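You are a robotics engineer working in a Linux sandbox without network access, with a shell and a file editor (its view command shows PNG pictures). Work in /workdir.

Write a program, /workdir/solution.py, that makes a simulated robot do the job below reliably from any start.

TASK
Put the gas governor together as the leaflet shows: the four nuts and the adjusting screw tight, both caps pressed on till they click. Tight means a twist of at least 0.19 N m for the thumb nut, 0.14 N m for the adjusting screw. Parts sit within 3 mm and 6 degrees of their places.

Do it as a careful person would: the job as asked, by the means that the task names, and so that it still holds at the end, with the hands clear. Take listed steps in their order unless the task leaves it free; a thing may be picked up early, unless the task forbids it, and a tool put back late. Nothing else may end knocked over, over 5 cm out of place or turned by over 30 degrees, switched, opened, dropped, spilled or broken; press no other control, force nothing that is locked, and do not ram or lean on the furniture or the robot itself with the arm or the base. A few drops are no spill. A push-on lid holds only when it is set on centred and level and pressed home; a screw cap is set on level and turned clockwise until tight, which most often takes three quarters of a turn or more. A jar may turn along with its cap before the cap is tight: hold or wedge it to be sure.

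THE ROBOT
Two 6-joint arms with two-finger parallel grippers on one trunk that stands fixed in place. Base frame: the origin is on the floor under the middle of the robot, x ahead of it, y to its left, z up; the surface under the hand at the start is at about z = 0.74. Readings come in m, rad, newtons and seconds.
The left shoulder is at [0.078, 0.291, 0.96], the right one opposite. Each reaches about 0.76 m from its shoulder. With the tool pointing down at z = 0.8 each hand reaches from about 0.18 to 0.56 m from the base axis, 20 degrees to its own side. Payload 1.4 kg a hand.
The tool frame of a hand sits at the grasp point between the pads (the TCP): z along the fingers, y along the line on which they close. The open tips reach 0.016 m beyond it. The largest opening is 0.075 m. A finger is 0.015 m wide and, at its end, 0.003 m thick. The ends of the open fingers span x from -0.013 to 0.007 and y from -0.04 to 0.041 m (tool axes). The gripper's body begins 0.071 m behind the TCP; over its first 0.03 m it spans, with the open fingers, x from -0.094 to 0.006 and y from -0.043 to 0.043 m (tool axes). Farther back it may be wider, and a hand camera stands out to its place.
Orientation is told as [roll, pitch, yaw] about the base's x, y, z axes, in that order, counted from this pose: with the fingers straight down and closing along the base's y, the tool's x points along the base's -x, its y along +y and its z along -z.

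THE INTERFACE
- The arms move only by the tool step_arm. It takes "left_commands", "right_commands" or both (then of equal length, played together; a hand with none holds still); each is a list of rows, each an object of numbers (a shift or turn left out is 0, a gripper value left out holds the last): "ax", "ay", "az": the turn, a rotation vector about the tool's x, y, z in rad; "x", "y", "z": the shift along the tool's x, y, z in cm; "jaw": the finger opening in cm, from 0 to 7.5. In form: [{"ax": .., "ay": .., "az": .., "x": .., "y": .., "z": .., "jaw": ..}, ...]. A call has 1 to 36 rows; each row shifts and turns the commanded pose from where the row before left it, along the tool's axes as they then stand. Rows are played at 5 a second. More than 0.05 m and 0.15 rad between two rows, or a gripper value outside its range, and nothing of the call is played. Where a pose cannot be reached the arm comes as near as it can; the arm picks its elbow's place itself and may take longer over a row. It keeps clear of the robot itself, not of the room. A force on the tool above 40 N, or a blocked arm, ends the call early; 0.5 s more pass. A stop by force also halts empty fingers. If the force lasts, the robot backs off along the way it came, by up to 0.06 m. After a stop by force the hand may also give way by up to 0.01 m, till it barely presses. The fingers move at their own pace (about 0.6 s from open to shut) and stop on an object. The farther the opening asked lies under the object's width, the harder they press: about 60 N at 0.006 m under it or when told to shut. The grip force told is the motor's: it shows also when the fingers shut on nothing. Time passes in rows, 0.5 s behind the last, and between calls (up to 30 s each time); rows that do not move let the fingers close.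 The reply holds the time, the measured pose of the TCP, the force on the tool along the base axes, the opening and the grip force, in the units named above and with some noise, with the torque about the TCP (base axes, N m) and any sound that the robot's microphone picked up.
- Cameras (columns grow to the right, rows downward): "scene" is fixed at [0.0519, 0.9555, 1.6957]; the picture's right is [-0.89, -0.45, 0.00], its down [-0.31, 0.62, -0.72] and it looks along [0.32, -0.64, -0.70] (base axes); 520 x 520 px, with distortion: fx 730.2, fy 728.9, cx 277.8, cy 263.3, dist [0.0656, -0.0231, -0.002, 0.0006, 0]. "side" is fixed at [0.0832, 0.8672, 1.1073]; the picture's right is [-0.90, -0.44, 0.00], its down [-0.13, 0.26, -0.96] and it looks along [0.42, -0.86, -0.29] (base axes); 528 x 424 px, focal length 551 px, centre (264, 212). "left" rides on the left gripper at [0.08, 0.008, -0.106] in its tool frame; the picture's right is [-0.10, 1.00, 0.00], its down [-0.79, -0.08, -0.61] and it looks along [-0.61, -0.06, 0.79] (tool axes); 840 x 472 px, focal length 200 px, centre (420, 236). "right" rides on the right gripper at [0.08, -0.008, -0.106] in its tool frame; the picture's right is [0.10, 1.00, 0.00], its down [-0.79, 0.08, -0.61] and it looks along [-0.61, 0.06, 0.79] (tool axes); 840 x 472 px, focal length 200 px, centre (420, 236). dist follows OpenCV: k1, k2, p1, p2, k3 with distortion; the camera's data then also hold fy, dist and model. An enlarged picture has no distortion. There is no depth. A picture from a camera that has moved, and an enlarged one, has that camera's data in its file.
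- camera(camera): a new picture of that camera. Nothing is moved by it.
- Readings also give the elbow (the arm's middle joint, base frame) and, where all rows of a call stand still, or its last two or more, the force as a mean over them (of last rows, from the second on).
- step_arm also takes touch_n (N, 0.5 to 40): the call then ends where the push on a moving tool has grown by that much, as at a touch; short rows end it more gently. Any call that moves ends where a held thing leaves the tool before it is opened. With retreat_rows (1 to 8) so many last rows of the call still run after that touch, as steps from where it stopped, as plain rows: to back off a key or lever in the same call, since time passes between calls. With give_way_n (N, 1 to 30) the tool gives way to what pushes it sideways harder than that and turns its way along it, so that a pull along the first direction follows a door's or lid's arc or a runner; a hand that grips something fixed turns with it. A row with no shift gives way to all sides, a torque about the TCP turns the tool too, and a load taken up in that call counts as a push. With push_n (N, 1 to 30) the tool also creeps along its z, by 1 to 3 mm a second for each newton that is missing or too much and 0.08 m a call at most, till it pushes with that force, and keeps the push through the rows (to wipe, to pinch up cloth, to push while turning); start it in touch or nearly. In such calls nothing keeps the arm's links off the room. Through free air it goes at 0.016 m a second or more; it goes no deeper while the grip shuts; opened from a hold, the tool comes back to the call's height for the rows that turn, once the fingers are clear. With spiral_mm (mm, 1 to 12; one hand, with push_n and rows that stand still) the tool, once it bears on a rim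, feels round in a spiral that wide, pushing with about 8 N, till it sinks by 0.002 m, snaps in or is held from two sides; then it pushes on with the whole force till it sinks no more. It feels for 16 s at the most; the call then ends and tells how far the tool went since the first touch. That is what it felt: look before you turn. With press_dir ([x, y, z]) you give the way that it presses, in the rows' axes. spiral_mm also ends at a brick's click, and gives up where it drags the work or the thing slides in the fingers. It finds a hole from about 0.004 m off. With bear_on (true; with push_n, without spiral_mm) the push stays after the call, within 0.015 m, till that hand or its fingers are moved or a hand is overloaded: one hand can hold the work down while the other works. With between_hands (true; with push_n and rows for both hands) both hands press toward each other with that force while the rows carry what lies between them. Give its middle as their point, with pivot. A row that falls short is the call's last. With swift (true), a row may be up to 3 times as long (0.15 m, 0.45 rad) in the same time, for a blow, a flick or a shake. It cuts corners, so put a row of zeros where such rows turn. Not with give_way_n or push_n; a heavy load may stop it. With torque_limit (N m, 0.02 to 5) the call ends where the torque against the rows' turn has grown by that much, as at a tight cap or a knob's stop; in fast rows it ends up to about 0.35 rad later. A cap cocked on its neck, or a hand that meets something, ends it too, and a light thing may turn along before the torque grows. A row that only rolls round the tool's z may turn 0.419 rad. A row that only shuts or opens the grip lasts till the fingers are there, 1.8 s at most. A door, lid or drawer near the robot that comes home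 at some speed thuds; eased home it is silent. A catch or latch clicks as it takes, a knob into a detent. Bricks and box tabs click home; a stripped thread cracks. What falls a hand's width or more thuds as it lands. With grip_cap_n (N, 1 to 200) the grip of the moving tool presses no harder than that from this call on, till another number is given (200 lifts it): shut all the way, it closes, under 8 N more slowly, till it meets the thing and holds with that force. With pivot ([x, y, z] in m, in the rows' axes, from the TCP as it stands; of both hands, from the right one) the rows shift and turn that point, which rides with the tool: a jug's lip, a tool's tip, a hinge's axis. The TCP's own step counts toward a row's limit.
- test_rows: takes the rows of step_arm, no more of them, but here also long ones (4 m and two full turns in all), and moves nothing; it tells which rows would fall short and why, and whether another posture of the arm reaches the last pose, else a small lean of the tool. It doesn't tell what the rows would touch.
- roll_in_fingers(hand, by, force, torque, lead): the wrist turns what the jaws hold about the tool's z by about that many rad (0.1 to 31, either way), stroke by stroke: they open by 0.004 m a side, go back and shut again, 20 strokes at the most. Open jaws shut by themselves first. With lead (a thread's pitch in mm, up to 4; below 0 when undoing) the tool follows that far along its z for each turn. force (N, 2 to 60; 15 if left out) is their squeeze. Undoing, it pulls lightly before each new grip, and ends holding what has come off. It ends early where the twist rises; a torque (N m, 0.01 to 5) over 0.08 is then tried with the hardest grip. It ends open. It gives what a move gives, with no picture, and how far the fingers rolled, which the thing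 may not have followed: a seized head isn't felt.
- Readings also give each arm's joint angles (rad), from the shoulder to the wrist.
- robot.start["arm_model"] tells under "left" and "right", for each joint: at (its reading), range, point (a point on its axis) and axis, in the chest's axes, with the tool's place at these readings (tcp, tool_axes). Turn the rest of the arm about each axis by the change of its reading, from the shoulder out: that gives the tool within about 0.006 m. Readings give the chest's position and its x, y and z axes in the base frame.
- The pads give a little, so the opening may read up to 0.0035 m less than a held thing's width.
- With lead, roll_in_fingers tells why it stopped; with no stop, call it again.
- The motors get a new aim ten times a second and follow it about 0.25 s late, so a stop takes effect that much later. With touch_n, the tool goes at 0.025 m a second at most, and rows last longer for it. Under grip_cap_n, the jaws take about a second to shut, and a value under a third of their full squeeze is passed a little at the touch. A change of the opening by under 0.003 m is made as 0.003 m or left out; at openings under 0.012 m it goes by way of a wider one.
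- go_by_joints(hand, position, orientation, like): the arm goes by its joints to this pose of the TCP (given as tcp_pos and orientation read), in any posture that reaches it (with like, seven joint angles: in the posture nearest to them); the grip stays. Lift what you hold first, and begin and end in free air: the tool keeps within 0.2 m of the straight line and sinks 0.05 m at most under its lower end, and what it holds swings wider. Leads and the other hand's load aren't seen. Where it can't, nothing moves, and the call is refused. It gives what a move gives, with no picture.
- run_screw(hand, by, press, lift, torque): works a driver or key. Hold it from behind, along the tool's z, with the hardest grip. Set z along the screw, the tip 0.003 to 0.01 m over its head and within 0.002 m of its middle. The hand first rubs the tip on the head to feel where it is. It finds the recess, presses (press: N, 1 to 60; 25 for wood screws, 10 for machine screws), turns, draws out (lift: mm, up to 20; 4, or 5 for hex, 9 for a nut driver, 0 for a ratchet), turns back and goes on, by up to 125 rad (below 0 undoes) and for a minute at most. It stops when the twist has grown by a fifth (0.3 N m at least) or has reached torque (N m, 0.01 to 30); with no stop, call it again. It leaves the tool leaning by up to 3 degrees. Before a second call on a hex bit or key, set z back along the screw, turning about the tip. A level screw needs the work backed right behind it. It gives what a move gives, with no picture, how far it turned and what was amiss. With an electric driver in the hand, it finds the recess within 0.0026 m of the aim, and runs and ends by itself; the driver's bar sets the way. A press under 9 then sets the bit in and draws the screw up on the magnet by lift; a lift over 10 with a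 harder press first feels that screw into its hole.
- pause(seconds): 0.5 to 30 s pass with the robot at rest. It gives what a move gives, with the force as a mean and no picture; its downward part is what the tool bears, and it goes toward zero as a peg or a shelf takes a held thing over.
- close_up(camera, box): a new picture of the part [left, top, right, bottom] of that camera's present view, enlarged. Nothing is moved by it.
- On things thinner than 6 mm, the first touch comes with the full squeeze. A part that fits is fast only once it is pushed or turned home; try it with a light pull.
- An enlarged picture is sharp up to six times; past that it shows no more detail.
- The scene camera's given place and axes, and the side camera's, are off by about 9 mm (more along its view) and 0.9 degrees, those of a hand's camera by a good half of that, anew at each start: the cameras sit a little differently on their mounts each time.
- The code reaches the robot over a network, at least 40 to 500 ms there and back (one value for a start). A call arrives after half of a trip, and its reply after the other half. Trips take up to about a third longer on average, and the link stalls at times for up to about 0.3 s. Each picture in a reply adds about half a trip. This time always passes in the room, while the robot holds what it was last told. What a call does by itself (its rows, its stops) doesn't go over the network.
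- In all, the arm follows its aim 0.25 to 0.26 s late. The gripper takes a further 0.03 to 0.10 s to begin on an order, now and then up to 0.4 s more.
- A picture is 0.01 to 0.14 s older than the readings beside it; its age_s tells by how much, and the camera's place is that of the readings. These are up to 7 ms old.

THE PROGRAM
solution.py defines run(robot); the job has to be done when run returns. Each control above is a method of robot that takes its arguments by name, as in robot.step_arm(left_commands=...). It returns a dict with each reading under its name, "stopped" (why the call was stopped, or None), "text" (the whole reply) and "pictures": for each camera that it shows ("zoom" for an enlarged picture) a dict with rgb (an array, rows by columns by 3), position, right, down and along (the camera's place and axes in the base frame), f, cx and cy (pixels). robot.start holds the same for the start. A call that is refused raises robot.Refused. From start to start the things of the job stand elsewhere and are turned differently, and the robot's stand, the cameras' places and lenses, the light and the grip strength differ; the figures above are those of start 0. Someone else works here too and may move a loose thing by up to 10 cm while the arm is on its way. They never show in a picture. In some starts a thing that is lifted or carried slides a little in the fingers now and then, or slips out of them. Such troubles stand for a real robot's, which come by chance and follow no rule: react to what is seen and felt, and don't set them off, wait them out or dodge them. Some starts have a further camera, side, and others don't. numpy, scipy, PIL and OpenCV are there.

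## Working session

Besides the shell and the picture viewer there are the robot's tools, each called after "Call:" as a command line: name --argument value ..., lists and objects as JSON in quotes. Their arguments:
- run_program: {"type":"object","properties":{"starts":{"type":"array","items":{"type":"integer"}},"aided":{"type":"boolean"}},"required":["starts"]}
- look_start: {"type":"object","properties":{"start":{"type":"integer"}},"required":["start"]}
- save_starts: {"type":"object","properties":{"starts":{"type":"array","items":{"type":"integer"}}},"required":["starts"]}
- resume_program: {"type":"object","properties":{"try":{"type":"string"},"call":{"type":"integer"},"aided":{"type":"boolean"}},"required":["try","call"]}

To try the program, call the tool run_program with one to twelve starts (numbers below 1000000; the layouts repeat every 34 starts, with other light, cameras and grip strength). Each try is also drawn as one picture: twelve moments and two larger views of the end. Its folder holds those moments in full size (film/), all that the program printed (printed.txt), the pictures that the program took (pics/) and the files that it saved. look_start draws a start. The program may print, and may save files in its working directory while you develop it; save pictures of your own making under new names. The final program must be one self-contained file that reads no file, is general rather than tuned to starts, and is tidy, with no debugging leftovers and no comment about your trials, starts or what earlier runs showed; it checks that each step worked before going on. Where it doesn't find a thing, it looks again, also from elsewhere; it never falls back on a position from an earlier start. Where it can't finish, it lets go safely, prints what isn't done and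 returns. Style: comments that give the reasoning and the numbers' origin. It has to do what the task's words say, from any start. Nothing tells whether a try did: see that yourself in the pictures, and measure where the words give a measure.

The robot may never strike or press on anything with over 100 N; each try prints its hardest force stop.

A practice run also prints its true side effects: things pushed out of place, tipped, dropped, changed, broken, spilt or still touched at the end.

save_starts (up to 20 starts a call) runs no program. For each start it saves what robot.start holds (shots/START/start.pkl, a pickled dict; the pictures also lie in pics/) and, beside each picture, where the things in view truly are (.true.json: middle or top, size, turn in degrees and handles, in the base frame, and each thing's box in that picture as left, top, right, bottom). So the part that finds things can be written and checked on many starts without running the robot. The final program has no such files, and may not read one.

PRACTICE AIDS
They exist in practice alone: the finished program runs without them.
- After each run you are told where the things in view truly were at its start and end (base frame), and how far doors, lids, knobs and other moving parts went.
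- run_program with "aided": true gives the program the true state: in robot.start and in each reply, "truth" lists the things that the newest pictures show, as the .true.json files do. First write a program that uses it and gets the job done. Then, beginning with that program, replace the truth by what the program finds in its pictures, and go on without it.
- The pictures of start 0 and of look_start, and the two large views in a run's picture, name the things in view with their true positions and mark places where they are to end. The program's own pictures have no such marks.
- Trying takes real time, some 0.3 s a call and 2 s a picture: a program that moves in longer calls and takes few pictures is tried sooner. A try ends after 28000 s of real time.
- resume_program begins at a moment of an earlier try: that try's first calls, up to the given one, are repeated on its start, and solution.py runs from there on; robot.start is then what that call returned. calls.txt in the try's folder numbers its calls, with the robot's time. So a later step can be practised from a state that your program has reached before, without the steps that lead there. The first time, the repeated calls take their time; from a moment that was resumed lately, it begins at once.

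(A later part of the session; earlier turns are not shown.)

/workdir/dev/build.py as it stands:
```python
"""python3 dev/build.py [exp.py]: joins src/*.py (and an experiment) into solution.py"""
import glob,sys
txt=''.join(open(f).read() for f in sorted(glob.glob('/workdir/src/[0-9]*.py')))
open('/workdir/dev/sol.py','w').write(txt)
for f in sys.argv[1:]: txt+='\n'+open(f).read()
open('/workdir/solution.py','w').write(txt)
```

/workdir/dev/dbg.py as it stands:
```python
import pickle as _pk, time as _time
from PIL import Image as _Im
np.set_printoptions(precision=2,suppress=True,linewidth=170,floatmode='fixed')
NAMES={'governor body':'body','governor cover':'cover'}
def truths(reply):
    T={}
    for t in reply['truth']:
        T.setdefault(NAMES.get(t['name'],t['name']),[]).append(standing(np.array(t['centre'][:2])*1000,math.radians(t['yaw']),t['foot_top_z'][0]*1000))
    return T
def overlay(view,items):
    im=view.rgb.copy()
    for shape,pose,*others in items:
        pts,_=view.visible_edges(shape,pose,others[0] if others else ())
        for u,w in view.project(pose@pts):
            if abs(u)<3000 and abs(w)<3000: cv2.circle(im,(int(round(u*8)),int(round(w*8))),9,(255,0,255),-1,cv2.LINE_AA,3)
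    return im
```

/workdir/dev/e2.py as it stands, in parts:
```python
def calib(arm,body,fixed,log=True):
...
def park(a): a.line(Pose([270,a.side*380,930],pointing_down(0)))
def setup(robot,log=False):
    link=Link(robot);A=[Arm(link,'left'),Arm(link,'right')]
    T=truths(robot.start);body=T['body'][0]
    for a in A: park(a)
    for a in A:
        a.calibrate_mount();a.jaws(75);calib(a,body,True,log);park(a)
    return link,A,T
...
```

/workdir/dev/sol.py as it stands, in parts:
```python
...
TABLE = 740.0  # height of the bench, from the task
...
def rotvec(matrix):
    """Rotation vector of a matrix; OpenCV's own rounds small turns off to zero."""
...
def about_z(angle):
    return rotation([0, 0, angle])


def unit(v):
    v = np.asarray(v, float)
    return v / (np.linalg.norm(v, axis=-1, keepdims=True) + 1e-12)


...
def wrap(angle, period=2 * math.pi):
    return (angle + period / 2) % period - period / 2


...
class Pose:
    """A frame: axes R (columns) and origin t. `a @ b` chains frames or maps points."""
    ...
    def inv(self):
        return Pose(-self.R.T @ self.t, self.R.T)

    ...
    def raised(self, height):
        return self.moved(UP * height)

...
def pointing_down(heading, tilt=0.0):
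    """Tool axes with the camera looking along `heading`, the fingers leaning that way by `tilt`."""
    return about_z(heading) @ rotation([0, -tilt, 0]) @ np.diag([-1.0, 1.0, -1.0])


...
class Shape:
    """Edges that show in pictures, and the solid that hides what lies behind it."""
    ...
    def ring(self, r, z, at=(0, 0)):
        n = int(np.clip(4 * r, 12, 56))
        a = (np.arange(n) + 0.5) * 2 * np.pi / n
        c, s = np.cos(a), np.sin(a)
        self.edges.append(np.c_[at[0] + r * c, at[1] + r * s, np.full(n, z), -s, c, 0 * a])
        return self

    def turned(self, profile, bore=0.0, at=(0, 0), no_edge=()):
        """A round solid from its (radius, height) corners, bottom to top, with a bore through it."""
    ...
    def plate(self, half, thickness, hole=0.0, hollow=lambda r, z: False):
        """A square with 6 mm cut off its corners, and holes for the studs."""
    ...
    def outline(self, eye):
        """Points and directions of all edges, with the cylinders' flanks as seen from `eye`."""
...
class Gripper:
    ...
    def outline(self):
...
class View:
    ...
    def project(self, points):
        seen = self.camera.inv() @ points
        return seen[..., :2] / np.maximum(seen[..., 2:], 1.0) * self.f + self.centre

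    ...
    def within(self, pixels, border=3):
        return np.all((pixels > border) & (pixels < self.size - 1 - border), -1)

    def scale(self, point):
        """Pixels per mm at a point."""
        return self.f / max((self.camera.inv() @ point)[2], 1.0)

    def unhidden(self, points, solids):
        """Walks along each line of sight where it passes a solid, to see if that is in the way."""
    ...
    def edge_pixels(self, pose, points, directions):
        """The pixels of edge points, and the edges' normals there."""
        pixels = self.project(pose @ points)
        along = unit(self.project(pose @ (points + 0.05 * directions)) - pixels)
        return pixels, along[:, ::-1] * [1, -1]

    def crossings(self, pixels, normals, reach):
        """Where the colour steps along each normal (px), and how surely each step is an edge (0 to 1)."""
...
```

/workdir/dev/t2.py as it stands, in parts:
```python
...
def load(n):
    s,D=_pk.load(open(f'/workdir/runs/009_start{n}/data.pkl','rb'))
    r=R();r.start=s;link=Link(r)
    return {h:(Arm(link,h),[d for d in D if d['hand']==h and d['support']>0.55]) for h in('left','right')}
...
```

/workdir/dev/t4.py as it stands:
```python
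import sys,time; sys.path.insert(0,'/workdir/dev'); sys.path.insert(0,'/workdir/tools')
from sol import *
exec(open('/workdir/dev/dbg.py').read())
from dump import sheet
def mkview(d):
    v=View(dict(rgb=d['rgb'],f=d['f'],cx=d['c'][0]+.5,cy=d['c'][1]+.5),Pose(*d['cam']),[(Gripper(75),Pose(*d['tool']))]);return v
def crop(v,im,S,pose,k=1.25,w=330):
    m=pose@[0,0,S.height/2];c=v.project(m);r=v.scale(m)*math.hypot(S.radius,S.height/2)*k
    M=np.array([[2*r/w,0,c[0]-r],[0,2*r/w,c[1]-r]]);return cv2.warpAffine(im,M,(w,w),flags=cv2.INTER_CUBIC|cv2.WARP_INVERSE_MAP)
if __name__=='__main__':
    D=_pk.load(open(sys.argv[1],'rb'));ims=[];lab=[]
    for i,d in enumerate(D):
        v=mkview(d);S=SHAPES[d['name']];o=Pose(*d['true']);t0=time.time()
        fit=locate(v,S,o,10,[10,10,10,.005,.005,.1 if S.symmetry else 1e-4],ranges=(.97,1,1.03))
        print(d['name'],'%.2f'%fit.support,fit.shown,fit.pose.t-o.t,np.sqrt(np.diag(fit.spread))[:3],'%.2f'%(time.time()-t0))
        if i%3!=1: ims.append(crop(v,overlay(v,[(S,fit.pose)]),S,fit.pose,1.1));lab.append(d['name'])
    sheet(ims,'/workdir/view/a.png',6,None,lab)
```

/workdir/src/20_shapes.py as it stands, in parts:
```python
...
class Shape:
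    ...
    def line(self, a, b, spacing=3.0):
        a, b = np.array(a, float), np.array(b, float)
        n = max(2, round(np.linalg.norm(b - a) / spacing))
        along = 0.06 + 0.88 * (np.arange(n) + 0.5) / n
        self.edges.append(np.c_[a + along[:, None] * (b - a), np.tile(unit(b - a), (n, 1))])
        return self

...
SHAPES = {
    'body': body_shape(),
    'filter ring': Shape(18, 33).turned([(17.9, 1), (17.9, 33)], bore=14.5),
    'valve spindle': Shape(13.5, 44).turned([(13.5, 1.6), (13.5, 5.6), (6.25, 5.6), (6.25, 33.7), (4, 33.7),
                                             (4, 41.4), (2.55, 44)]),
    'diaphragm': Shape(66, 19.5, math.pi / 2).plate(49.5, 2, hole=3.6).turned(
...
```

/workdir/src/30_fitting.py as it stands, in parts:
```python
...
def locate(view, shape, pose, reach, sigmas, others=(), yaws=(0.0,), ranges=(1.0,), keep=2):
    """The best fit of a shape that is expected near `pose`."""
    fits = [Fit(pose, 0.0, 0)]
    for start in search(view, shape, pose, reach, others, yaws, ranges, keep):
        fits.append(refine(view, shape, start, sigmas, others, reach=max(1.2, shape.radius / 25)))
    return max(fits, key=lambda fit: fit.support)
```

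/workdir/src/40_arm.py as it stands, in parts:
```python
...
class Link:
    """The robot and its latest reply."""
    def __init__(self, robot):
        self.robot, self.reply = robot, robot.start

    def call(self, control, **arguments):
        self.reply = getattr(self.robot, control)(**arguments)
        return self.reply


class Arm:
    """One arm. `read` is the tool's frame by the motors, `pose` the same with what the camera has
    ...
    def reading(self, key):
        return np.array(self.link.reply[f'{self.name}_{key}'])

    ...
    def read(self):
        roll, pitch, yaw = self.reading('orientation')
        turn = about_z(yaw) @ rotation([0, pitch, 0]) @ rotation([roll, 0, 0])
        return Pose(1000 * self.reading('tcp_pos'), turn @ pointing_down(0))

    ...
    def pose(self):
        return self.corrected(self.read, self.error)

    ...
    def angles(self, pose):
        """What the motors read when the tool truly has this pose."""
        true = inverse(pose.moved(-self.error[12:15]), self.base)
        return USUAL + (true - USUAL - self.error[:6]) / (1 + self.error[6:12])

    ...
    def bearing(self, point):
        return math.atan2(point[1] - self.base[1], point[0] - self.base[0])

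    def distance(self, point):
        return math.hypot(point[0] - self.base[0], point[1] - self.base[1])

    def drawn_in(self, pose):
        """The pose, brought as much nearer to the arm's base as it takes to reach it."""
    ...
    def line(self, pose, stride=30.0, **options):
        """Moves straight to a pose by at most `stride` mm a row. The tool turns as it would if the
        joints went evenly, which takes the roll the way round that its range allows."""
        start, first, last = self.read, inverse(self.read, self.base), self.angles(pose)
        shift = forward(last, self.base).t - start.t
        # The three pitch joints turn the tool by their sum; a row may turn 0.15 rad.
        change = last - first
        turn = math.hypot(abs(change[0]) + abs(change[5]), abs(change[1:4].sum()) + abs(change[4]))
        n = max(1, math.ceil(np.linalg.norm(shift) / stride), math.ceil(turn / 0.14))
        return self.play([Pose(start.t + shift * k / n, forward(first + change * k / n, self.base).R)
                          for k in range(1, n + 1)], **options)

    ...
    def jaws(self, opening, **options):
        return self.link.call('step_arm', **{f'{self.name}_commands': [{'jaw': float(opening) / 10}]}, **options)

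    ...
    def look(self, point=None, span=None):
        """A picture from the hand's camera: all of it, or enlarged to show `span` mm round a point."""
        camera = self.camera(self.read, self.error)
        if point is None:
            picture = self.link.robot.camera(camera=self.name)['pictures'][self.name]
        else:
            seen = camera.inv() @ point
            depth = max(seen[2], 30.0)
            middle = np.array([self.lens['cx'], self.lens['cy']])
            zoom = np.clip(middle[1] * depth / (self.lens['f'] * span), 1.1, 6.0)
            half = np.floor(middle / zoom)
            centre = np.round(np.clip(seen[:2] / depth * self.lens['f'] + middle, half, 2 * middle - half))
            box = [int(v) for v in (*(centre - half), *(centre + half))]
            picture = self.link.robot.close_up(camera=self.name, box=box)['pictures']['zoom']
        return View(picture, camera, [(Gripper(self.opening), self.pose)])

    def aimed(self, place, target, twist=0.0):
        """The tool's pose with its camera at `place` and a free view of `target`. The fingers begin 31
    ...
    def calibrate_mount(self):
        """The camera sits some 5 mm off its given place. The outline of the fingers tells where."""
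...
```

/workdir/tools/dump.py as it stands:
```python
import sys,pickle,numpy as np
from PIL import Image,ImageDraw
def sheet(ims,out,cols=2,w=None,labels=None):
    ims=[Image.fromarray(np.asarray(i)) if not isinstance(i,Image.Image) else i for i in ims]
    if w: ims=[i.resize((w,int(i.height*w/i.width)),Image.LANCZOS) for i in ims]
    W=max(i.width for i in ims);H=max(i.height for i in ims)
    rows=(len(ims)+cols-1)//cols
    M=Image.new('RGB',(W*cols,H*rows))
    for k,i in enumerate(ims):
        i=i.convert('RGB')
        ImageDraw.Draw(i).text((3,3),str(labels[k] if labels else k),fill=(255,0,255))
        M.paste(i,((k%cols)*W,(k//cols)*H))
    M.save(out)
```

```bash
cd /workdir && cat > dev/t5.py <<'E'
from t4 import *
D=_pk.load(open('/workdir/runs/011_start2/data.pkl','rb'));ims=[]
for i in (6,7,12,13,15,16):
    d=D[i];v=mkview(d);S=SHAPES[d['name']];o=Pose(*d['true'])
    ims.append(overlay(v,[(S,o)]))
    fit=locate(v,S,o,40,[10,10,10,.05,.05,.1 if S.symmetry else 1e-4],ranges=np.arange(.9,1.1,.02),keep=4)
    print(d['name'],'%.2f'%fit.support,fit.shown,fit.pose.t-o.t,np.degrees(rotvec(fit.pose.R@o.R.T)))
sheet(ims,'/workdir/view/a.png',3,500)
E
python3 dev/t5.py
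```

```text
Traceback (most recent call last):
  File "/workdir/dev/t5.py", line 2, in <module>
    D=_pk.load(open('/workdir/runs/011_start2/data.pkl','rb'));ims=[]
      ^^^
NameError: name '_pk' is not defined
```

View /workdir/view/a.png

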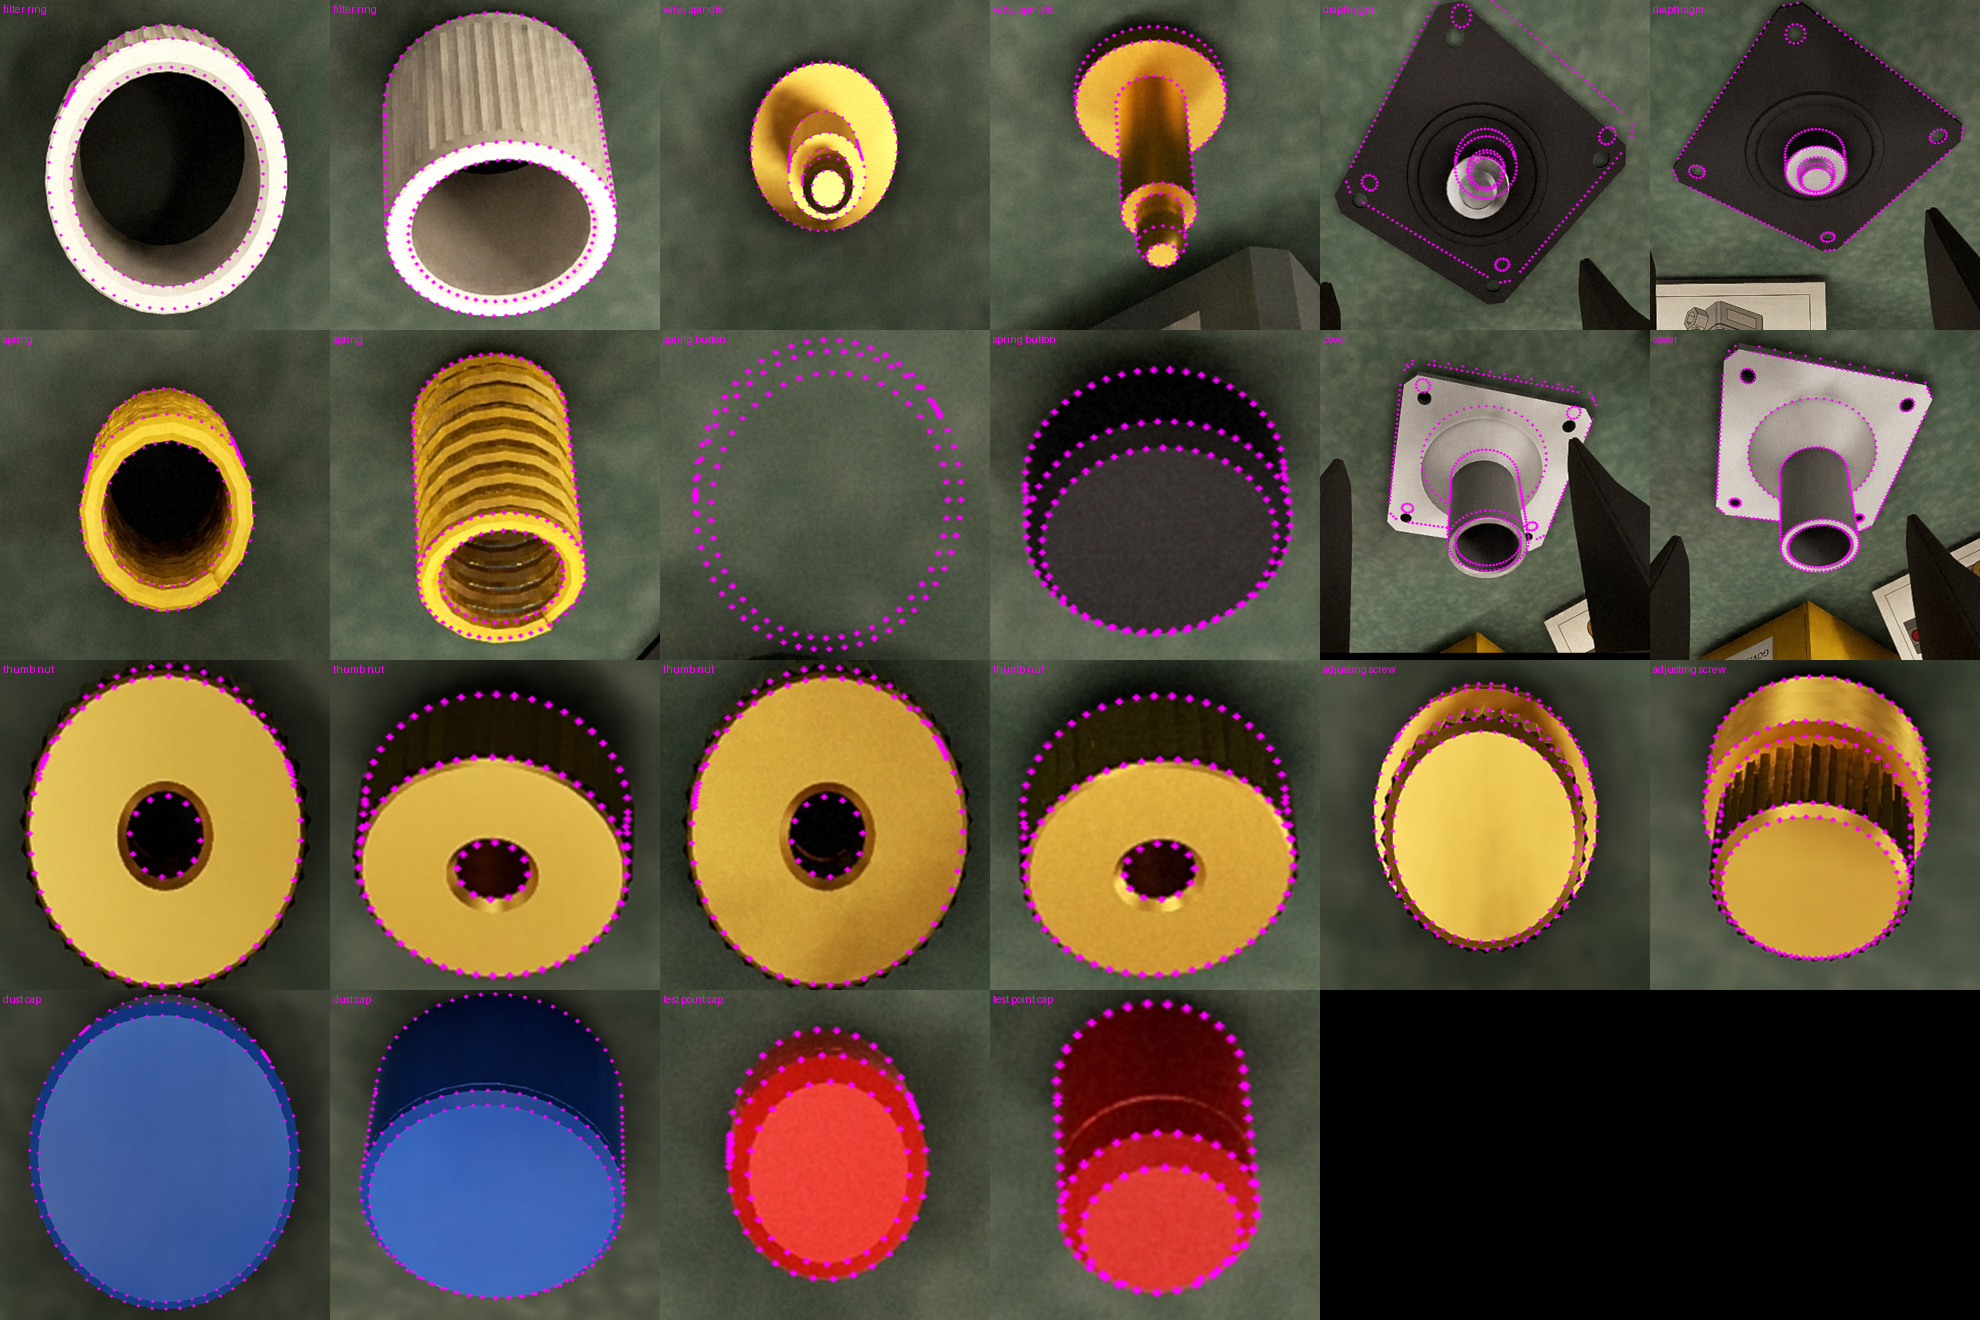

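```bash
cd /workdir && sed -i 's/^from t4 import \*/from t4 import *\nimport pickle as _pk/' dev/t5.py && python3 dev/t5.py && python3 - <<'E'
import glob,json,numpy as np
J=sorted(glob.glob('/workdir/runs/011_start2/pics/*_zoom.json'))[14:]
for i in (6,7,8,12,13,14,15,16): print(J[i][-14:],json.load(open(J[i]))['position'])
E
```

```text
diaphragm 0.71 351 [17.01  1.35  8.84] [ 0.36 -2.63 -1.24]
diaphragm 0.74 317 [-24.26  -2.68 -14.65] [-0.23  3.80 -1.23]
spring button 0.77 130 [15.96  9.23  8.33] [ 1.48 -2.13  0.00]
spring button 0.75 132 [-24.07  -9.04 -16.34] [-0.92  3.79 -0.00]
cover 0.82 390 [ 9.83 -8.96 12.09] [-1.69 -1.74 -0.50]
cover 0.84 399 [-0.25 -3.25  0.68] [-0.45  0.01 -0.68]
/069_zoom.json [0.4536, 0.3477, 0.9576]
/072_zoom.json [0.406, 0.3389, 0.9668]
/076_zoom.json [0.3626, 0.3328, 0.9331]
/092_zoom.json [0.4251, 0.4587, 0.9603]
/096_zoom.json [0.3671, 0.4312, 0.971]
/099_zoom.json [0.3321, 0.4156, 0.9332]
/104_zoom.json [0.381, 0.0642, 0.9592]
/107_zoom.json [0.3821, 0.063, 0.9604]
```

```bash
cd /workdir && cat > dev/e5.py <<'E'
def run(robot):
    link=Link(robot);a=Arm(link,'left');T=truths(robot.start)
    park(a);a.calibrate_mount();a.jaws(75);calib(a,T['body'][0],True,False)
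    o=T['diaphragm'][0];S=SHAPES['diaphragm'];b=a.bearing(o.t)
    for rep in range(2):
      for back,z,tw in ((30,150,0),(100,150,0),(150,125,0)):
        place=np.array([o.t[0]-back*math.cos(b),o.t[1]-back*math.sin(b),TABLE+z+70])
        p=a.aimed(place,o.t,tw);p=a.drawn_in(p.raised(max(0,850-p.t[2])))
        a.line(p,30 if rep==0 else 6)
        for k in range(3):
            v=a.look(o@[0,0,S.height/2],1.4*math.hypot(S.radius,S.height/2))
            fit=locate(v,S,o,40,[10,10,10,.05,.05,.1],ranges=np.arange(.9,1.1,.02),keep=4)
            print('%.1f'%link.reply['time_s'],'%.2f'%fit.support,fit.pose.t-o.t,np.degrees(rotvec(fit.pose.R@o.R.T)),a.pose.t-p.t,a.reading('joint angles')[[1,3,4]],a.angles(p)[1:4])
            link.call('pause',seconds=0.5)
E
python3 dev/build.py dev/dbg.py dev/e2.py dev/e5.py
```

```text
(no output)
```

Call:
run_program --starts '[2]' --aided true

```text
start 2: the program ran to its end; ended at 53 s after 58 calls; force stops 0; side effects: none; picture: runs/012_start2/film.png
truly, at the start (base frame, m): governor body middle [0.487, 0.187, 0.775], turned -75.0 degrees; filter ring middle [0.258, 0.111, 0.756], turned -16.0 degrees; valve spindle middle [0.381, 0.211, 0.762], turned -169.0 degrees; diaphragm middle [0.518, 0.366, 0.75], turned 58.0 degrees; spring middle [0.418, 0.311, 0.759], turned 38.0 degrees; spring button middle [0.472, 0.488, 0.747], turned -24.0 degrees; governor cover middle [0.494, 0.004, 0.775], turned 39.0 degrees; thumb nut middle [0.305, -0.092, 0.746], turned -124.0 degrees; thumb nut middle [0.292, 0.398, 0.746], turned -112.0 degrees; thumb nut middle [0.293, 0.249, 0.746], turned -174.0 degrees; thumb nut middle [0.371, -0.036, 0.746], turned -164.0 degrees; adjusting screw middle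 [0.397, -0.221, 0.752], turned 154.0 degrees; dust cap middle [0.408, -0.148, 0.753], turned -19.0 degrees; test point cap middle [0.401, 0.504, 0.749], turned 107.0 degrees
truly, at the end (base frame, m): governor body middle [0.487, 0.187, 0.775], turned -75.0 degrees; filter ring middle [0.258, 0.111, 0.756], turned -16.0 degrees; valve spindle middle [0.381, 0.211, 0.762], turned -169.0 degrees; diaphragm middle [0.518, 0.366, 0.75], turned 58.0 degrees; spring middle [0.418, 0.311, 0.759], turned 38.0 degrees; spring button middle [0.472, 0.488, 0.747], turned -24.0 degrees; governor cover middle [0.494, 0.004, 0.775], turned 39.0 degrees; thumb nut middle [0.305, -0.092, 0.746], turned -124.0 degrees; thumb nut middle [0.292, 0.398, 0.746], turned -112.0 degrees; thumb nut middle [0.293, 0.249, 0.746], turned -174.0 degrees; thumb nut middle [0.371, -0.036, 0.746], turned -164.0 degrees; adjusting screw middle [0.397, -0.221, 0.752], turned 154.0 degrees; dust cap middle [0.408, -0.148, 0.753], turned -19.0 degrees; test point cap middle [0.401, 0.504, 0.749], turned 107.0 degrees; governor leaflet middle [0.713, 0.175, 0.873], turned -87.0 degrees; parts bin middle [0.72, 0.64, 0.8], turned -94.0 degrees
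21.2 0.73 [15.80  1.47  8.31] [ 0.30 -2.36 -1.13] [ 4.35 -0.17  1.67] [1.17 0.49 1.42] [1.18 0.48 1.44]
22.5 0.75 [ 2.48  0.03 -0.44] [ 0.01  0.21 -1.06] [ 1.65 -0.47 -0.92] [1.18 0.49 1.43] [1.18 0.48 1.44]
23.8 0.75 [ 2.43  0.04 -0.41] [ 0.05  0.23 -1.03] [ 1.65 -0.47 -0.92] [1.18 0.49 1.43] [1.18 0.48 1.44]
26.0 0.73 [-13.49  -1.38  -8.38] [-0.03  2.32 -1.07] [-0.69  0.40  0.56] [0.85 1.09 1.14] [0.84 1.11 1.11]
27.4 0.73 [ 0.88 -0.00  0.07] [ 0.16  0.23 -1.13] [-2.09 -0.49 -0.80] [0.85 1.09 1.14] [0.84 1.11 1.11]
28.6 0.72 [0.83 0.07 0.06] [ 0.17  0.21 -1.11] [-2.19 -0.49 -0.80] [0.85 1.09 1.14] [0.84 1.11 1.11]
31.0 0.73 [ 2.38  0.74 -0.63] [ 0.29 -0.05 -0.93] [ 1.73  0.37 -0.80] [0.51 1.68 0.64] [0.51 1.69 0.64]
32.2 0.68 [0.45 0.45 0.87] [ 0.22  0.12 -0.93] [ 1.52  0.27 -1.00] [0.51 1.68 0.64] [0.51 1.69 0.64]
33.6 0.71 [ 2.25  0.74 -0.88] [ 0.30 -0.06 -0.92] [ 1.52  0.27 -1.00] [0.51 1.68 0.64] [0.51 1.69 0.64]
37.6 0.73 [10.88  3.17  4.93] [ 0.35 -1.54 -0.87] [ 0.86 -0.27  1.78] [1.16 0.52 1.42] [1.18 0.48 1.44]
39.0 0.75 [ 1.96  2.17 -0.29] [ 0.13  0.28 -0.89] [ 0.47 -0.27  2.49] [1.16 0.51 1.43] [1.18 0.48 1.44]
40.2 0.75 [ 1.97  2.14 -0.27] [ 0.08  0.27 -0.90] [ 0.57 -0.27  2.49] [1.16 0.51 1.43] [1.18 0.48 1.44]
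43.6 0.73 [0.63 1.28 0.56] [ 0.14  0.20 -0.86] [-2.11  0.59 -0.97] [0.84 1.11 1.11] [0.84 1.11 1.11]
44.9 0.70 [0.46 1.38 0.18] [ 0.12  0.17 -0.86] [-2.31  0.69 -1.27] [0.84 1.11 1.12] [0.84 1.11 1.11]
46.2 0.71 [0.48 1.37 0.15] [ 0.14  0.18 -0.88] [-2.31  0.69 -1.27] [0.84 1.11 1.12] [0.84 1.11 1.11]
49.1 0.72 [ 2.39  0.32 -0.48] [ 0.23 -0.03 -1.03] [ 0.84 -0.02 -0.28] [0.51 1.68 0.64] [0.51 1.69 0.64]
50.5 0.71 [ 2.30  0.46 -0.72] [ 0.25 -0.05 -0.89] [ 0.73 -0.02 -0.48] [0.51 1.68 0.64] [0.51 1.69 0.64]
51.8 0.72 [ 2.23  0.48 -0.72] [ 0.24 -0.04 -0.91] [ 0.63 -0.02 -0.48] [0.51 1.68 0.64] [0.51 1.69 0.64]
```

```bash
cd /workdir && python3 - <<'E'
p='src/40_arm.py'
s=open(p).read()
s=s.replace("""        self.robot, self.reply = robot, robot.start

    def call(self, control, **arguments):
        self.reply = getattr(self.robot, control)(**arguments)
        return self.reply
""","""        self.robot, self.reply, self.rested = robot, robot.start, True

    def call(self, control, **arguments):
        self.reply = getattr(self.robot, control)(**arguments)
        self.rested = control == 'pause'
        return self.reply

    def rest(self):
        \"\"\"Pictures are a little older than the readings, so the two agree only once the arms are still.\"\"\"
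        if not self.rested:
            self.call('pause', seconds=0.5)
""")
s=s.replace("""        camera = self.camera(self.read, self.error)
        if point is None:""","""        self.link.rest()
        camera = self.camera(self.read, self.error)
        if point is None:""")
s=s.replace("math.ceil(turn / 0.14))","math.ceil(turn / 0.14), math.ceil(abs(change[2]) / 0.15))")
open(p,'w').write(s)
E
cat > dev/e4.py <<'E'
def run(robot):
    link,(L,R),T=setup(robot,False)
    body=T['body'][0];B=SHAPES['body'];data=[]
    for name,poses in T.items():
        if name not in SHAPES or name=='body': continue
        for o in poses[:2]:
            a=min((L,R),key=lambda a:a.distance(o.t))
            if a.distance(o.t)>520: continue
            S=SHAPES[name];b=a.bearing(o.t)
            for back,z,dh,tilt in ((0,105,0,0),(20,105,1.,0),(40,105,-.5,.4)):
                h=b+dh
                p=a.drawn_in(Pose([o.t[0]-back*math.cos(h),o.t[1]-back*math.sin(h),TABLE+z],pointing_down(h,tilt)))
                if (p@a.mount).t[0]<210: continue
                a.line(p)
                v=a.look(o@[0,0,S.height/2],1.25*math.hypot(S.radius,S.height/2))
                data.append(dict(name=name,hand=a.name,rgb=v.rgb,f=v.f,c=v.centre,cam=(v.camera.t,v.camera.R),tool=(a.pose.t,a.pose.R),true=(o.t,o.R)))
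            a.line(a.drawn_in(a.pose.raised(30)));park(a)
    _pk.dump(data,open('data.pkl','wb'))
E
python3 dev/build.py dev/dbg.py dev/e2.py dev/e4.py
```

```text
(no output)
```

Call:
run_program --starts '[2,7,17]' --aided true

```text
start 2: the program ran to its end; ended at 197 s after 149 calls; force stops 0; side effects: none; picture: runs/013_start2/film.png
truly, at the start (base frame, m): governor body middle [0.487, 0.187, 0.775], turned -75.0 degrees; filter ring middle [0.258, 0.111, 0.756], turned -16.0 degrees; valve spindle middle [0.381, 0.211, 0.762], turned -169.0 degrees; diaphragm middle [0.518, 0.366, 0.75], turned 58.0 degrees; spring middle [0.418, 0.311, 0.759], turned 38.0 degrees; spring button middle [0.472, 0.488, 0.747], turned -24.0 degrees; governor cover middle [0.494, 0.004, 0.775], turned 39.0 degrees; thumb nut middle [0.305, -0.092, 0.746], turned -124.0 degrees; thumb nut middle [0.292, 0.398, 0.746], turned -112.0 degrees; thumb nut middle [0.293, 0.249, 0.746], turned -174.0 degrees; thumb nut middle [0.371, -0.036, 0.746], turned -164.0 degrees; adjusting screw middle [0.397, -0.221, 0.752], turned 154.0 degrees; dust cap middle [0.408, -0.148, 0.753], turned -19.0 degrees; test point cap middle [0.401, 0.504, 0.749], turned 107.0 degrees
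truly, at the end (base frame, m): governor body middle [0.487, 0.187, 0.775], turned -75.0 degrees; filter ring middle [0.258, 0.111, 0.756], turned -16.0 degrees; valve spindle middle [0.381, 0.211, 0.762], turned -169.0 degrees; diaphragm middle [0.518, 0.366, 0.75], turned 58.0 degrees; spring middle [0.418, 0.311, 0.759], turned 38.0 degrees; spring button middle [0.472, 0.488, 0.747], turned -24.0 degrees; governor cover middle [0.494, 0.004, 0.775], turned 39.0 degrees; thumb nut middle [0.305, -0.092, 0.746], turned -124.0 degrees; thumb nut middle [0.292, 0.398, 0.746], turned -112.0 degrees; thumb nut middle [0.293, 0.249, 0.746], turned -174.0 degrees; thumb nut middle [0.371, -0.036, 0.746], turned -164.0 degrees; adjusting screw middle [0.397, -0.221, 0.752], turned 154.0 degrees; dust cap middle [0.408, -0.148, 0.753], turned -19.0 degrees; test point cap middle [0.401, 0.504, 0.749], turned 107.0 degrees

start 7: the program ran to its end; ended at 214 s after 151 calls; force stops 0; side effects: none; picture: runs/013_start7/film.png
truly, at the start (base frame, m): governor body middle [0.4, 0.222, 0.775], turned 82.0 degrees; filter ring middle [0.421, -0.173, 0.756], turned -100.0 degrees; valve spindle middle [0.46, 0.065, 0.762], turned 25.0 degrees; diaphragm middle [0.563, 0.265, 0.75], turned -167.0 degrees; spring middle [0.282, 0.241, 0.759], turned -97.0 degrees; spring button middle [0.4, 0.076, 0.747], turned -71.0 degrees; governor cover middle [0.317, -0.317, 0.775], turned -168.0 degrees; thumb nut middle [0.455, -0.079, 0.746], turned 56.0 degrees; thumb nut middle [0.532, -0.154, 0.746], turned -5.0 degrees; thumb nut middle [0.529, 0.022, 0.746], turned 93.0 degrees; thumb nut middle [0.558, -0.328, 0.746], turned 78.0 degrees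; adjusting screw middle [0.36, -0.049, 0.752], turned -90.0 degrees; dust cap middle [0.288, -0.169, 0.753], turned -107.0 degrees; test point cap middle [0.307, 0.344, 0.749], turned -157.0 degrees
truly, at the end (base frame, m): governor body middle [0.4, 0.222, 0.775], turned 82.0 degrees; filter ring middle [0.421, -0.173, 0.756], turned -100.0 degrees; valve spindle middle [0.505, 0.119, 0.762], turned 31.0 degrees; diaphragm middle [0.563, 0.265, 0.75], turned -167.0 degrees; spring middle [0.282, 0.241, 0.759], turned -97.0 degrees; spring button middle [0.4, 0.076, 0.747], turned -71.0 degrees; governor cover middle [0.317, -0.317, 0.775], turned -168.0 degrees; thumb nut middle [0.455, -0.079, 0.746], turned 56.0 degrees; thumb nut middle [0.532, -0.154, 0.746], turned -5.0 degrees; thumb nut middle [0.529, 0.022, 0.746], turned 93.0 degrees; thumb nut middle [0.558, -0.328, 0.746], turned 78.0 degrees; adjusting screw middle [0.36, -0.049, 0.752], turned -90.0 degrees; dust cap middle [0.288, -0.169, 0.753], turned -107.0 degrees; test point cap middle [0.307, 0.344, 0.749], turned -157.0 degrees; swirl disc middle [0.445, 0.67, 0.791], turned -90.0 degrees; swirl disc rest middle [0.445, 0.67, 0.745], turned -90.0 degrees

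start 17: the program ran to its end; ended at 205 s after 127 calls; force stops 0; side effects: none; picture: runs/013_start17/film.png
truly, at the start (base frame, m): governor body middle [0.533, 0.063, 0.775], turned -85.0 degrees; filter ring middle [0.555, -0.126, 0.756], turned 29.0 degrees; valve spindle middle [0.578, 0.345, 0.762], turned -180.0 degrees; diaphragm middle [0.324, 0.138, 0.75], turned -65.0 degrees; spring middle [0.576, 0.201, 0.759], turned -127.0 degrees; spring button middle [0.429, -0.001, 0.747], turned -71.0 degrees; governor cover middle [0.499, -0.305, 0.775], turned -3.0 degrees; thumb nut middle [0.592, -0.336, 0.746], turned 178.0 degrees; thumb nut middle [0.261, -0.004, 0.746], turned 177.0 degrees; thumb nut middle [0.441, -0.103, 0.746], turned -54.0 degrees; thumb nut middle [0.432, -0.171, 0.746], turned 122.0 degrees; adjusting screw middle [0.361, -0.12, 0.752], turned -151.0 degrees; dust cap middle [0.312, -0.227, 0.753], turned 56.0 degrees; test point cap middle [0.345, 0.254, 0.749], turned -61.0 degrees
truly, at the end (base frame, m): governor body middle [0.533, 0.063, 0.775], turned -85.0 degrees; filter ring middle [0.555, -0.126, 0.756], turned 29.0 degrees; valve spindle middle [0.578, 0.345, 0.762], turned -180.0 degrees; diaphragm middle [0.324, 0.138, 0.75], turned -65.0 degrees; spring middle [0.576, 0.201, 0.759], turned -127.0 degrees; spring button middle [0.429, -0.001, 0.747], turned -71.0 degrees; governor cover middle [0.499, -0.305, 0.775], turned -3.0 degrees; thumb nut middle [0.592, -0.336, 0.746], turned 178.0 degrees; thumb nut middle [0.261, -0.004, 0.746], turned 177.0 degrees; thumb nut middle [0.441, -0.103, 0.746], turned -54.0 degrees; thumb nut middle [0.432, -0.171, 0.746], turned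 122.0 degrees; adjusting screw middle [0.361, -0.12, 0.752], turned -151.0 degrees; dust cap middle [0.312, -0.227, 0.753], turned 56.0 degrees; test point cap middle [0.345, 0.254, 0.749], turned -61.0 degrees; swirl disc middle [0.445, 0.67, 0.791], turned -90.0 degrees; swirl disc rest middle [0.445, 0.67, 0.745], turned -90.0 degrees
```

```bash
cd /workdir && cat > dev/t6.py <<'E'
from t4 import *
import pickle,glob
D=[d for f in glob.glob('/workdir/runs/013_*/data.pkl') for d in pickle.load(open(f,'rb'))]
M={
'filter ring':([17.8,1,33,14.0],lambda p:Shape(18,33).turned([(p[0],p[1]),(p[0],p[2])],bore=p[3])),
'valve spindle':([13.5,1.6,5.6,6.25,33.7,4,41.4,2.55,44],lambda p:Shape(13.5,44).turned([(p[0],p[1]),(p[0],p[2]),(p[3],p[2]),(p[3],p[4]),(p[5],p[4]),(p[5],p[6]),(p[7],p[8])])),
'spring':([11.7,1,37,8.5],lambda p:Shape(12,38).turned([(p[0],p[1]),(p[0],p[2])],bore=p[3])),
'spring button':([13,5,13,11.5,15],lambda p:Shape(13,15).turned([(8,0),(8,p[1]),(p[0],p[1]),(p[0],p[2]),(p[3],p[4])],no_edge=(0,1))),
'thumb nut':([11.9,4,12.5,11.3,13,3.9,3,12.1],lambda p:Shape(12,13).turned([(8,0),(8,p[1]),(p[0],p[1]),(p[0],p[2]),(p[3],p[4])],bore=p[5],no_edge=(0,1,3)).ring(p[6],p[7])),
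'adjusting screw':([13.7,1.5,10.5,11.8,23.8,10.4,25],lambda p:Shape(14,25).turned([(p[0],p[1]),(p[0],p[2]),(p[3],p[2]),(p[3],p[4]),(p[5],p[6])],no_edge=(2,))),
'dust cap':([21.4,0.2,25.5,19.9,27],lambda p:Shape(21.5,27).turned([(p[0],p[1]),(p[0],p[2]),(p[3],p[4])])),
'test point cap':([7.5,0.2,16.2,6.05,18],lambda p:Shape(7.5,18).turned([(p[0],p[1]),(p[0],p[2]),(p[3],p[4])])),
'cover':([50,6,3.4,34.8,17.85,20.6,70.4,14.4],lambda p:Shape(67,71,math.pi/2).plate(p[0],p[1],hole=p[2],hollow=lambda r,z:r<15).turned([(p[3],p[1]),(p[4],p[5]),(p[4],p[6])],bore=p[7])),
'diaphragm':([49.5,2,3.6,13.4,14,7.9,18.2,6.5,19.5],lambda p:Shape(66,19.5,math.pi/2).plate(p[0],p[1],hole=p[2]).turned([(p[3],p[1]),(p[3],p[4]),(p[5],p[4]),(p[5],p[6]),(p[7],p[8])])),
}
import sol
ims=[];lab=[]
for name,(p0,mk) in M.items():
    if len(sys.argv)>1 and name not in sys.argv[1:]: continue
    p=np.array(p0,float);p0=p.copy();V=[]
    for d in D:
        if d['name']!=name: continue
        v=mkview(d);o=Pose(*d['true']);S=mk(p)
        f=locate(v,S,o,10,[2,2,1.5,.005,.005,.1 if S.symmetry else 1e-4],ranges=(.98,1,1.02))
        if f.support>.35 and np.linalg.norm(f.pose.t-o.t)<12: V.append([v,o,f.pose])
    for it in range(8):
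        S=mk(p);n=len(p);H=np.zeros((n+4*len(V),)*2);g=np.zeros(len(H));sup=[]
        H[:n,:n]+=np.eye(n)/.7**2;g[:n]+=(p0-p)/.7**2
        Ss=[mk(p+1e-4*e) for e in np.eye(n)]
        for k,(v,o,pose) in enumerate(V):
            eye=pose.inv()@v.camera.t;pts,dirs=S.outline(eye)
            keep=v.unhidden(pose@pts,[(S,pose)]+v.blockers);px,nr=v.edge_pixels(pose,pts,dirs);keep&=v.within(px)
            sc=v.scale(pose.t);w=max(.7,sc*[.5,.4,.3,.25,.2,.15,.15,.15][it])
            off,sure=v.crossings(px[keep],nr[keep],3*w);pull=sure*np.exp(-.5*(off/w)**2);b=pull.argmax(1);r=np.arange(len(b));miss,pull=off[r,b],pull[r,b];sup.append(pull.mean())
            J=[]
            for S2 in Ss:
                q=S2.outline(eye)[0]
                J.append((((v.project(pose@q)-px)*nr).sum(1)/1e-4)[keep] if len(q)==len(pts) else 0*miss)
            for e in np.eye(4)*1e-4: J.append((((v.project((Pose(pose.t+e[:3],about_z(e[3])@pose.R))@pts)-px)*nr).sum(1)/1e-4)[keep])
            J=np.array(J).T;idx=np.r_[:n,n+4*k:n+4*k+4];W=pull/(2*w)**2
            H[np.ix_(idx,idx)]+=J.T@(J*W[:,None]);g[idx]+=J.T@(W*miss)
            s=np.array([1.8,1.8,1.0,.02 if S.symmetry else 1e-5]);H[idx[n:],idx[n:]]+=1/s**2;g[idx[n:]]+=np.r_[o.t-pose.t,wrap(o.yaw-pose.yaw)]/s**2
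        x=np.linalg.solve(H,g);p+=x[:n]
        for k,e in enumerate(x[n:].reshape(-1,4)): V[k][2]=Pose(V[k][2].t+e[:3],about_z(e[3])@V[k][2].R)
    E=np.array([pose.t-o.t for v,o,pose in V]);A=np.array([np.dot(pose.t-o.t,unit(o.t-v.camera.t)) for v,o,pose in V])
    print(name,len(V),'p',p,'\n   sup',np.array(sup),'\n   along',A)
    for v,o,pose in V[:3:2]: ims.append(crop(v,overlay(v,[(mk(p),pose)]),S,pose,1.05,300));lab.append(name)
sheet(ims,'/workdir/view/a.png',5,None,lab)
E
time python3 dev/t6.py
```

```text
filter ring 5 p [18.37  1.25 32.26 14.08] 
   sup [0.72 0.71 0.59 0.68 0.53] 
   along [-0.22  0.23 -1.25 -0.15 -0.29]
valve spindle 7 p [13.41  1.96  5.85  6.18 33.76  3.93 41.40  2.50 44.00] 
   sup [0.73 0.71 0.79 0.83 0.79 0.79 0.84] 
   along [-0.63 -0.48 -0.41 -0.66  1.34  2.70  0.12]
spring 3 p [11.54  1.63 36.31  8.49] 
   sup [0.75 0.71 0.65] 
   along [-0.32  0.37  0.63]
spring button 9 p [12.94  5.52 13.48 11.50 15.52] 
   sup [0.77 0.79 0.84 0.78 0.84 0.81 0.64 0.71 0.77] 
   along [-0.27 -0.39  1.25  1.18  1.59  1.06  0.27  0.35  0.34]
thumb nut 12 p [12.63  4.74 12.50 11.77 13.50  4.12  3.28 12.49] 
   sup [0.73 0.80 0.77 0.70 0.84 0.79 0.71 0.76 0.73 0.79 0.74 0.70] 
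   along [-0.05  0.69 -0.22  0.50 -0.07  0.14 -0.76  1.22  1.26  1.69  0.06  1.04]
adjusting screw 8 p [14.39  1.20 10.61 12.19 23.64 11.04 24.72] 
   sup [0.82 0.75 0.76 0.75 0.75 0.71 0.73 0.68] 
   along [-0.20  0.46  0.19 -0.99  0.11 -2.28  0.19  0.07]
dust cap 7 p [21.62 -0.22 25.18 20.08 26.72] 
   sup [0.83 0.81 0.75 0.82 0.83 0.70 0.71] 
   along [-0.54  0.39 -1.48  0.88 -2.54 -0.95  0.29]
test point cap 8 p [ 7.49  0.38 16.00  6.00 18.06] 
   sup [0.82 0.81 0.83 0.83 0.83 0.90 0.81 0.88] 
   along [-1.09  0.24 -0.40  0.89  0.03 -0.27  0.55 -0.02]
cover 5 p [50.29  5.99  3.19 34.89 17.86 20.81 70.65 14.32] 
   sup [0.86 0.86 0.86 0.86 0.78] 
   along [-1.35 -1.11 -0.75 -0.93 -2.11]
diaphragm 8 p [49.44  1.96  3.59 13.38 14.03  7.87 17.69  6.46 19.50] 
   sup [0.62 0.73 0.78 0.72 0.74 0.78 0.73 0.78] 
   along [ 0.83  1.00  0.91  1.05  0.39 -0.55 -0.27 -0.34]
real	0m5.422s
user	0m5.424s
sys	0m0.188s
```

View /workdir/view/a.png

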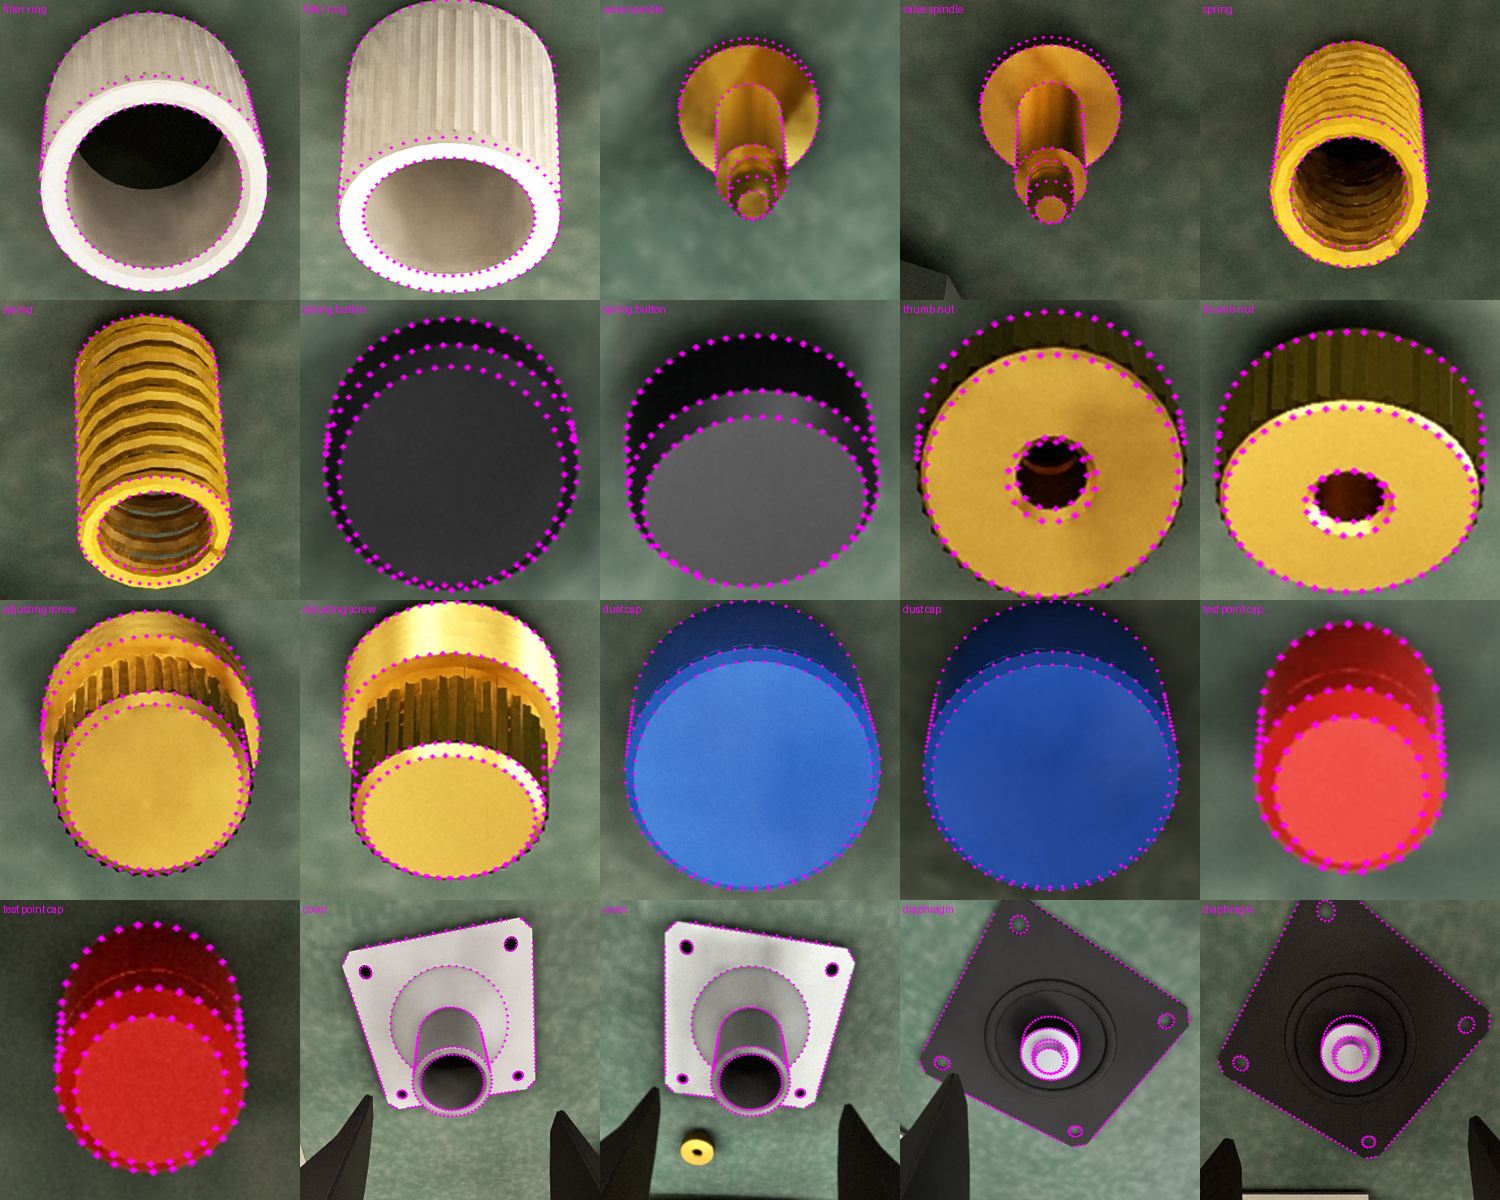

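```bash
cd /workdir && python3 - <<'E'
s=open('dev/t6.py').read()
a=s.index("M={");b=s.index("import sol")
s=s[:a]+'''M={
'filter ring':([18.3,1.5,18,15,14,32],lambda p:Shape(18,33).turned([(p[0],p[1]),(p[0],31.5),(p[2],33)],bore=p[3],no_edge=(1,)).ring(p[4],p[5])),
'spring':([11.6,1.2,36.8,8.5],lambda p:Shape(12,38).turned([(p[0],p[1]),(p[0],p[2])],bore=p[3])),
'spring button':([13,5,13,11.5],lambda p:Shape(13,15).turned([(8,0),(8,p[1]),(p[0],p[1]),(p[0],p[2]),(p[3],15)],no_edge=(0,1))),
'thumb nut':([12.3,4.3,12,12.1,11.2,3.95,3.15,12.1],lambda p:Shape(12,13).turned([(8,0),(8,p[1]),(p[0],p[1]),(p[0],11.5),(p[2],p[3]),(p[4],13)],bore=p[5],no_edge=(0,1,3)).ring(p[6],p[7])),
'adjusting screw':([14.2,1.2,10.6,12.2,12,24,11],lambda p:Shape(14,25).turned([(p[0],p[1]),(p[0],p[2]),(p[3],p[2]),(p[3],23),(p[4],p[5]),(p[6],25)],no_edge=(2,3))),
}
'''+s[b:]
s=s.replace("1.05,300","1.05,380").replace("V[:3:2]","V[1:2]")
open('dev/t6b.py','w').write(s)
E
python3 dev/t6b.py
```

```text
filter ring 5 p [18.44  1.39 18.07 15.39 14.09 32.12] 
   sup [0.80 0.81 0.67 0.84 0.75] 
   along [-0.24  0.28 -0.77 -0.40 -0.65]
spring 3 p [11.54  1.68 36.30  8.49] 
   sup [0.75 0.71 0.66] 
   along [-0.33  0.34  0.56]
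spring button 9 p [12.97  4.98 12.96 11.53] 
   sup [0.77 0.79 0.84 0.78 0.85 0.81 0.64 0.71 0.77] 
   along [-0.24 -0.31  1.40  1.21  1.65  1.19  0.32  0.43  0.48]
thumb nut 12 p [12.66  4.30 12.14 12.26 11.80  4.13  3.29 11.98] 
   sup [0.77 0.80 0.74 0.76 0.83 0.74 0.77 0.76 0.77 0.77 0.73 0.69] 
   along [-0.36  0.72  0.26  0.12 -0.06  0.68 -0.74  1.33  1.37  2.00  0.32  0.92]
adjusting screw 8 p [14.39  1.44 10.88 12.65 12.16 23.88 11.02] 
   sup [0.86 0.80 0.84 0.81 0.80 0.78 0.77 0.71] 
   along [-0.29  0.58  0.20 -1.30  0.21 -2.13  0.10  0.32]
```

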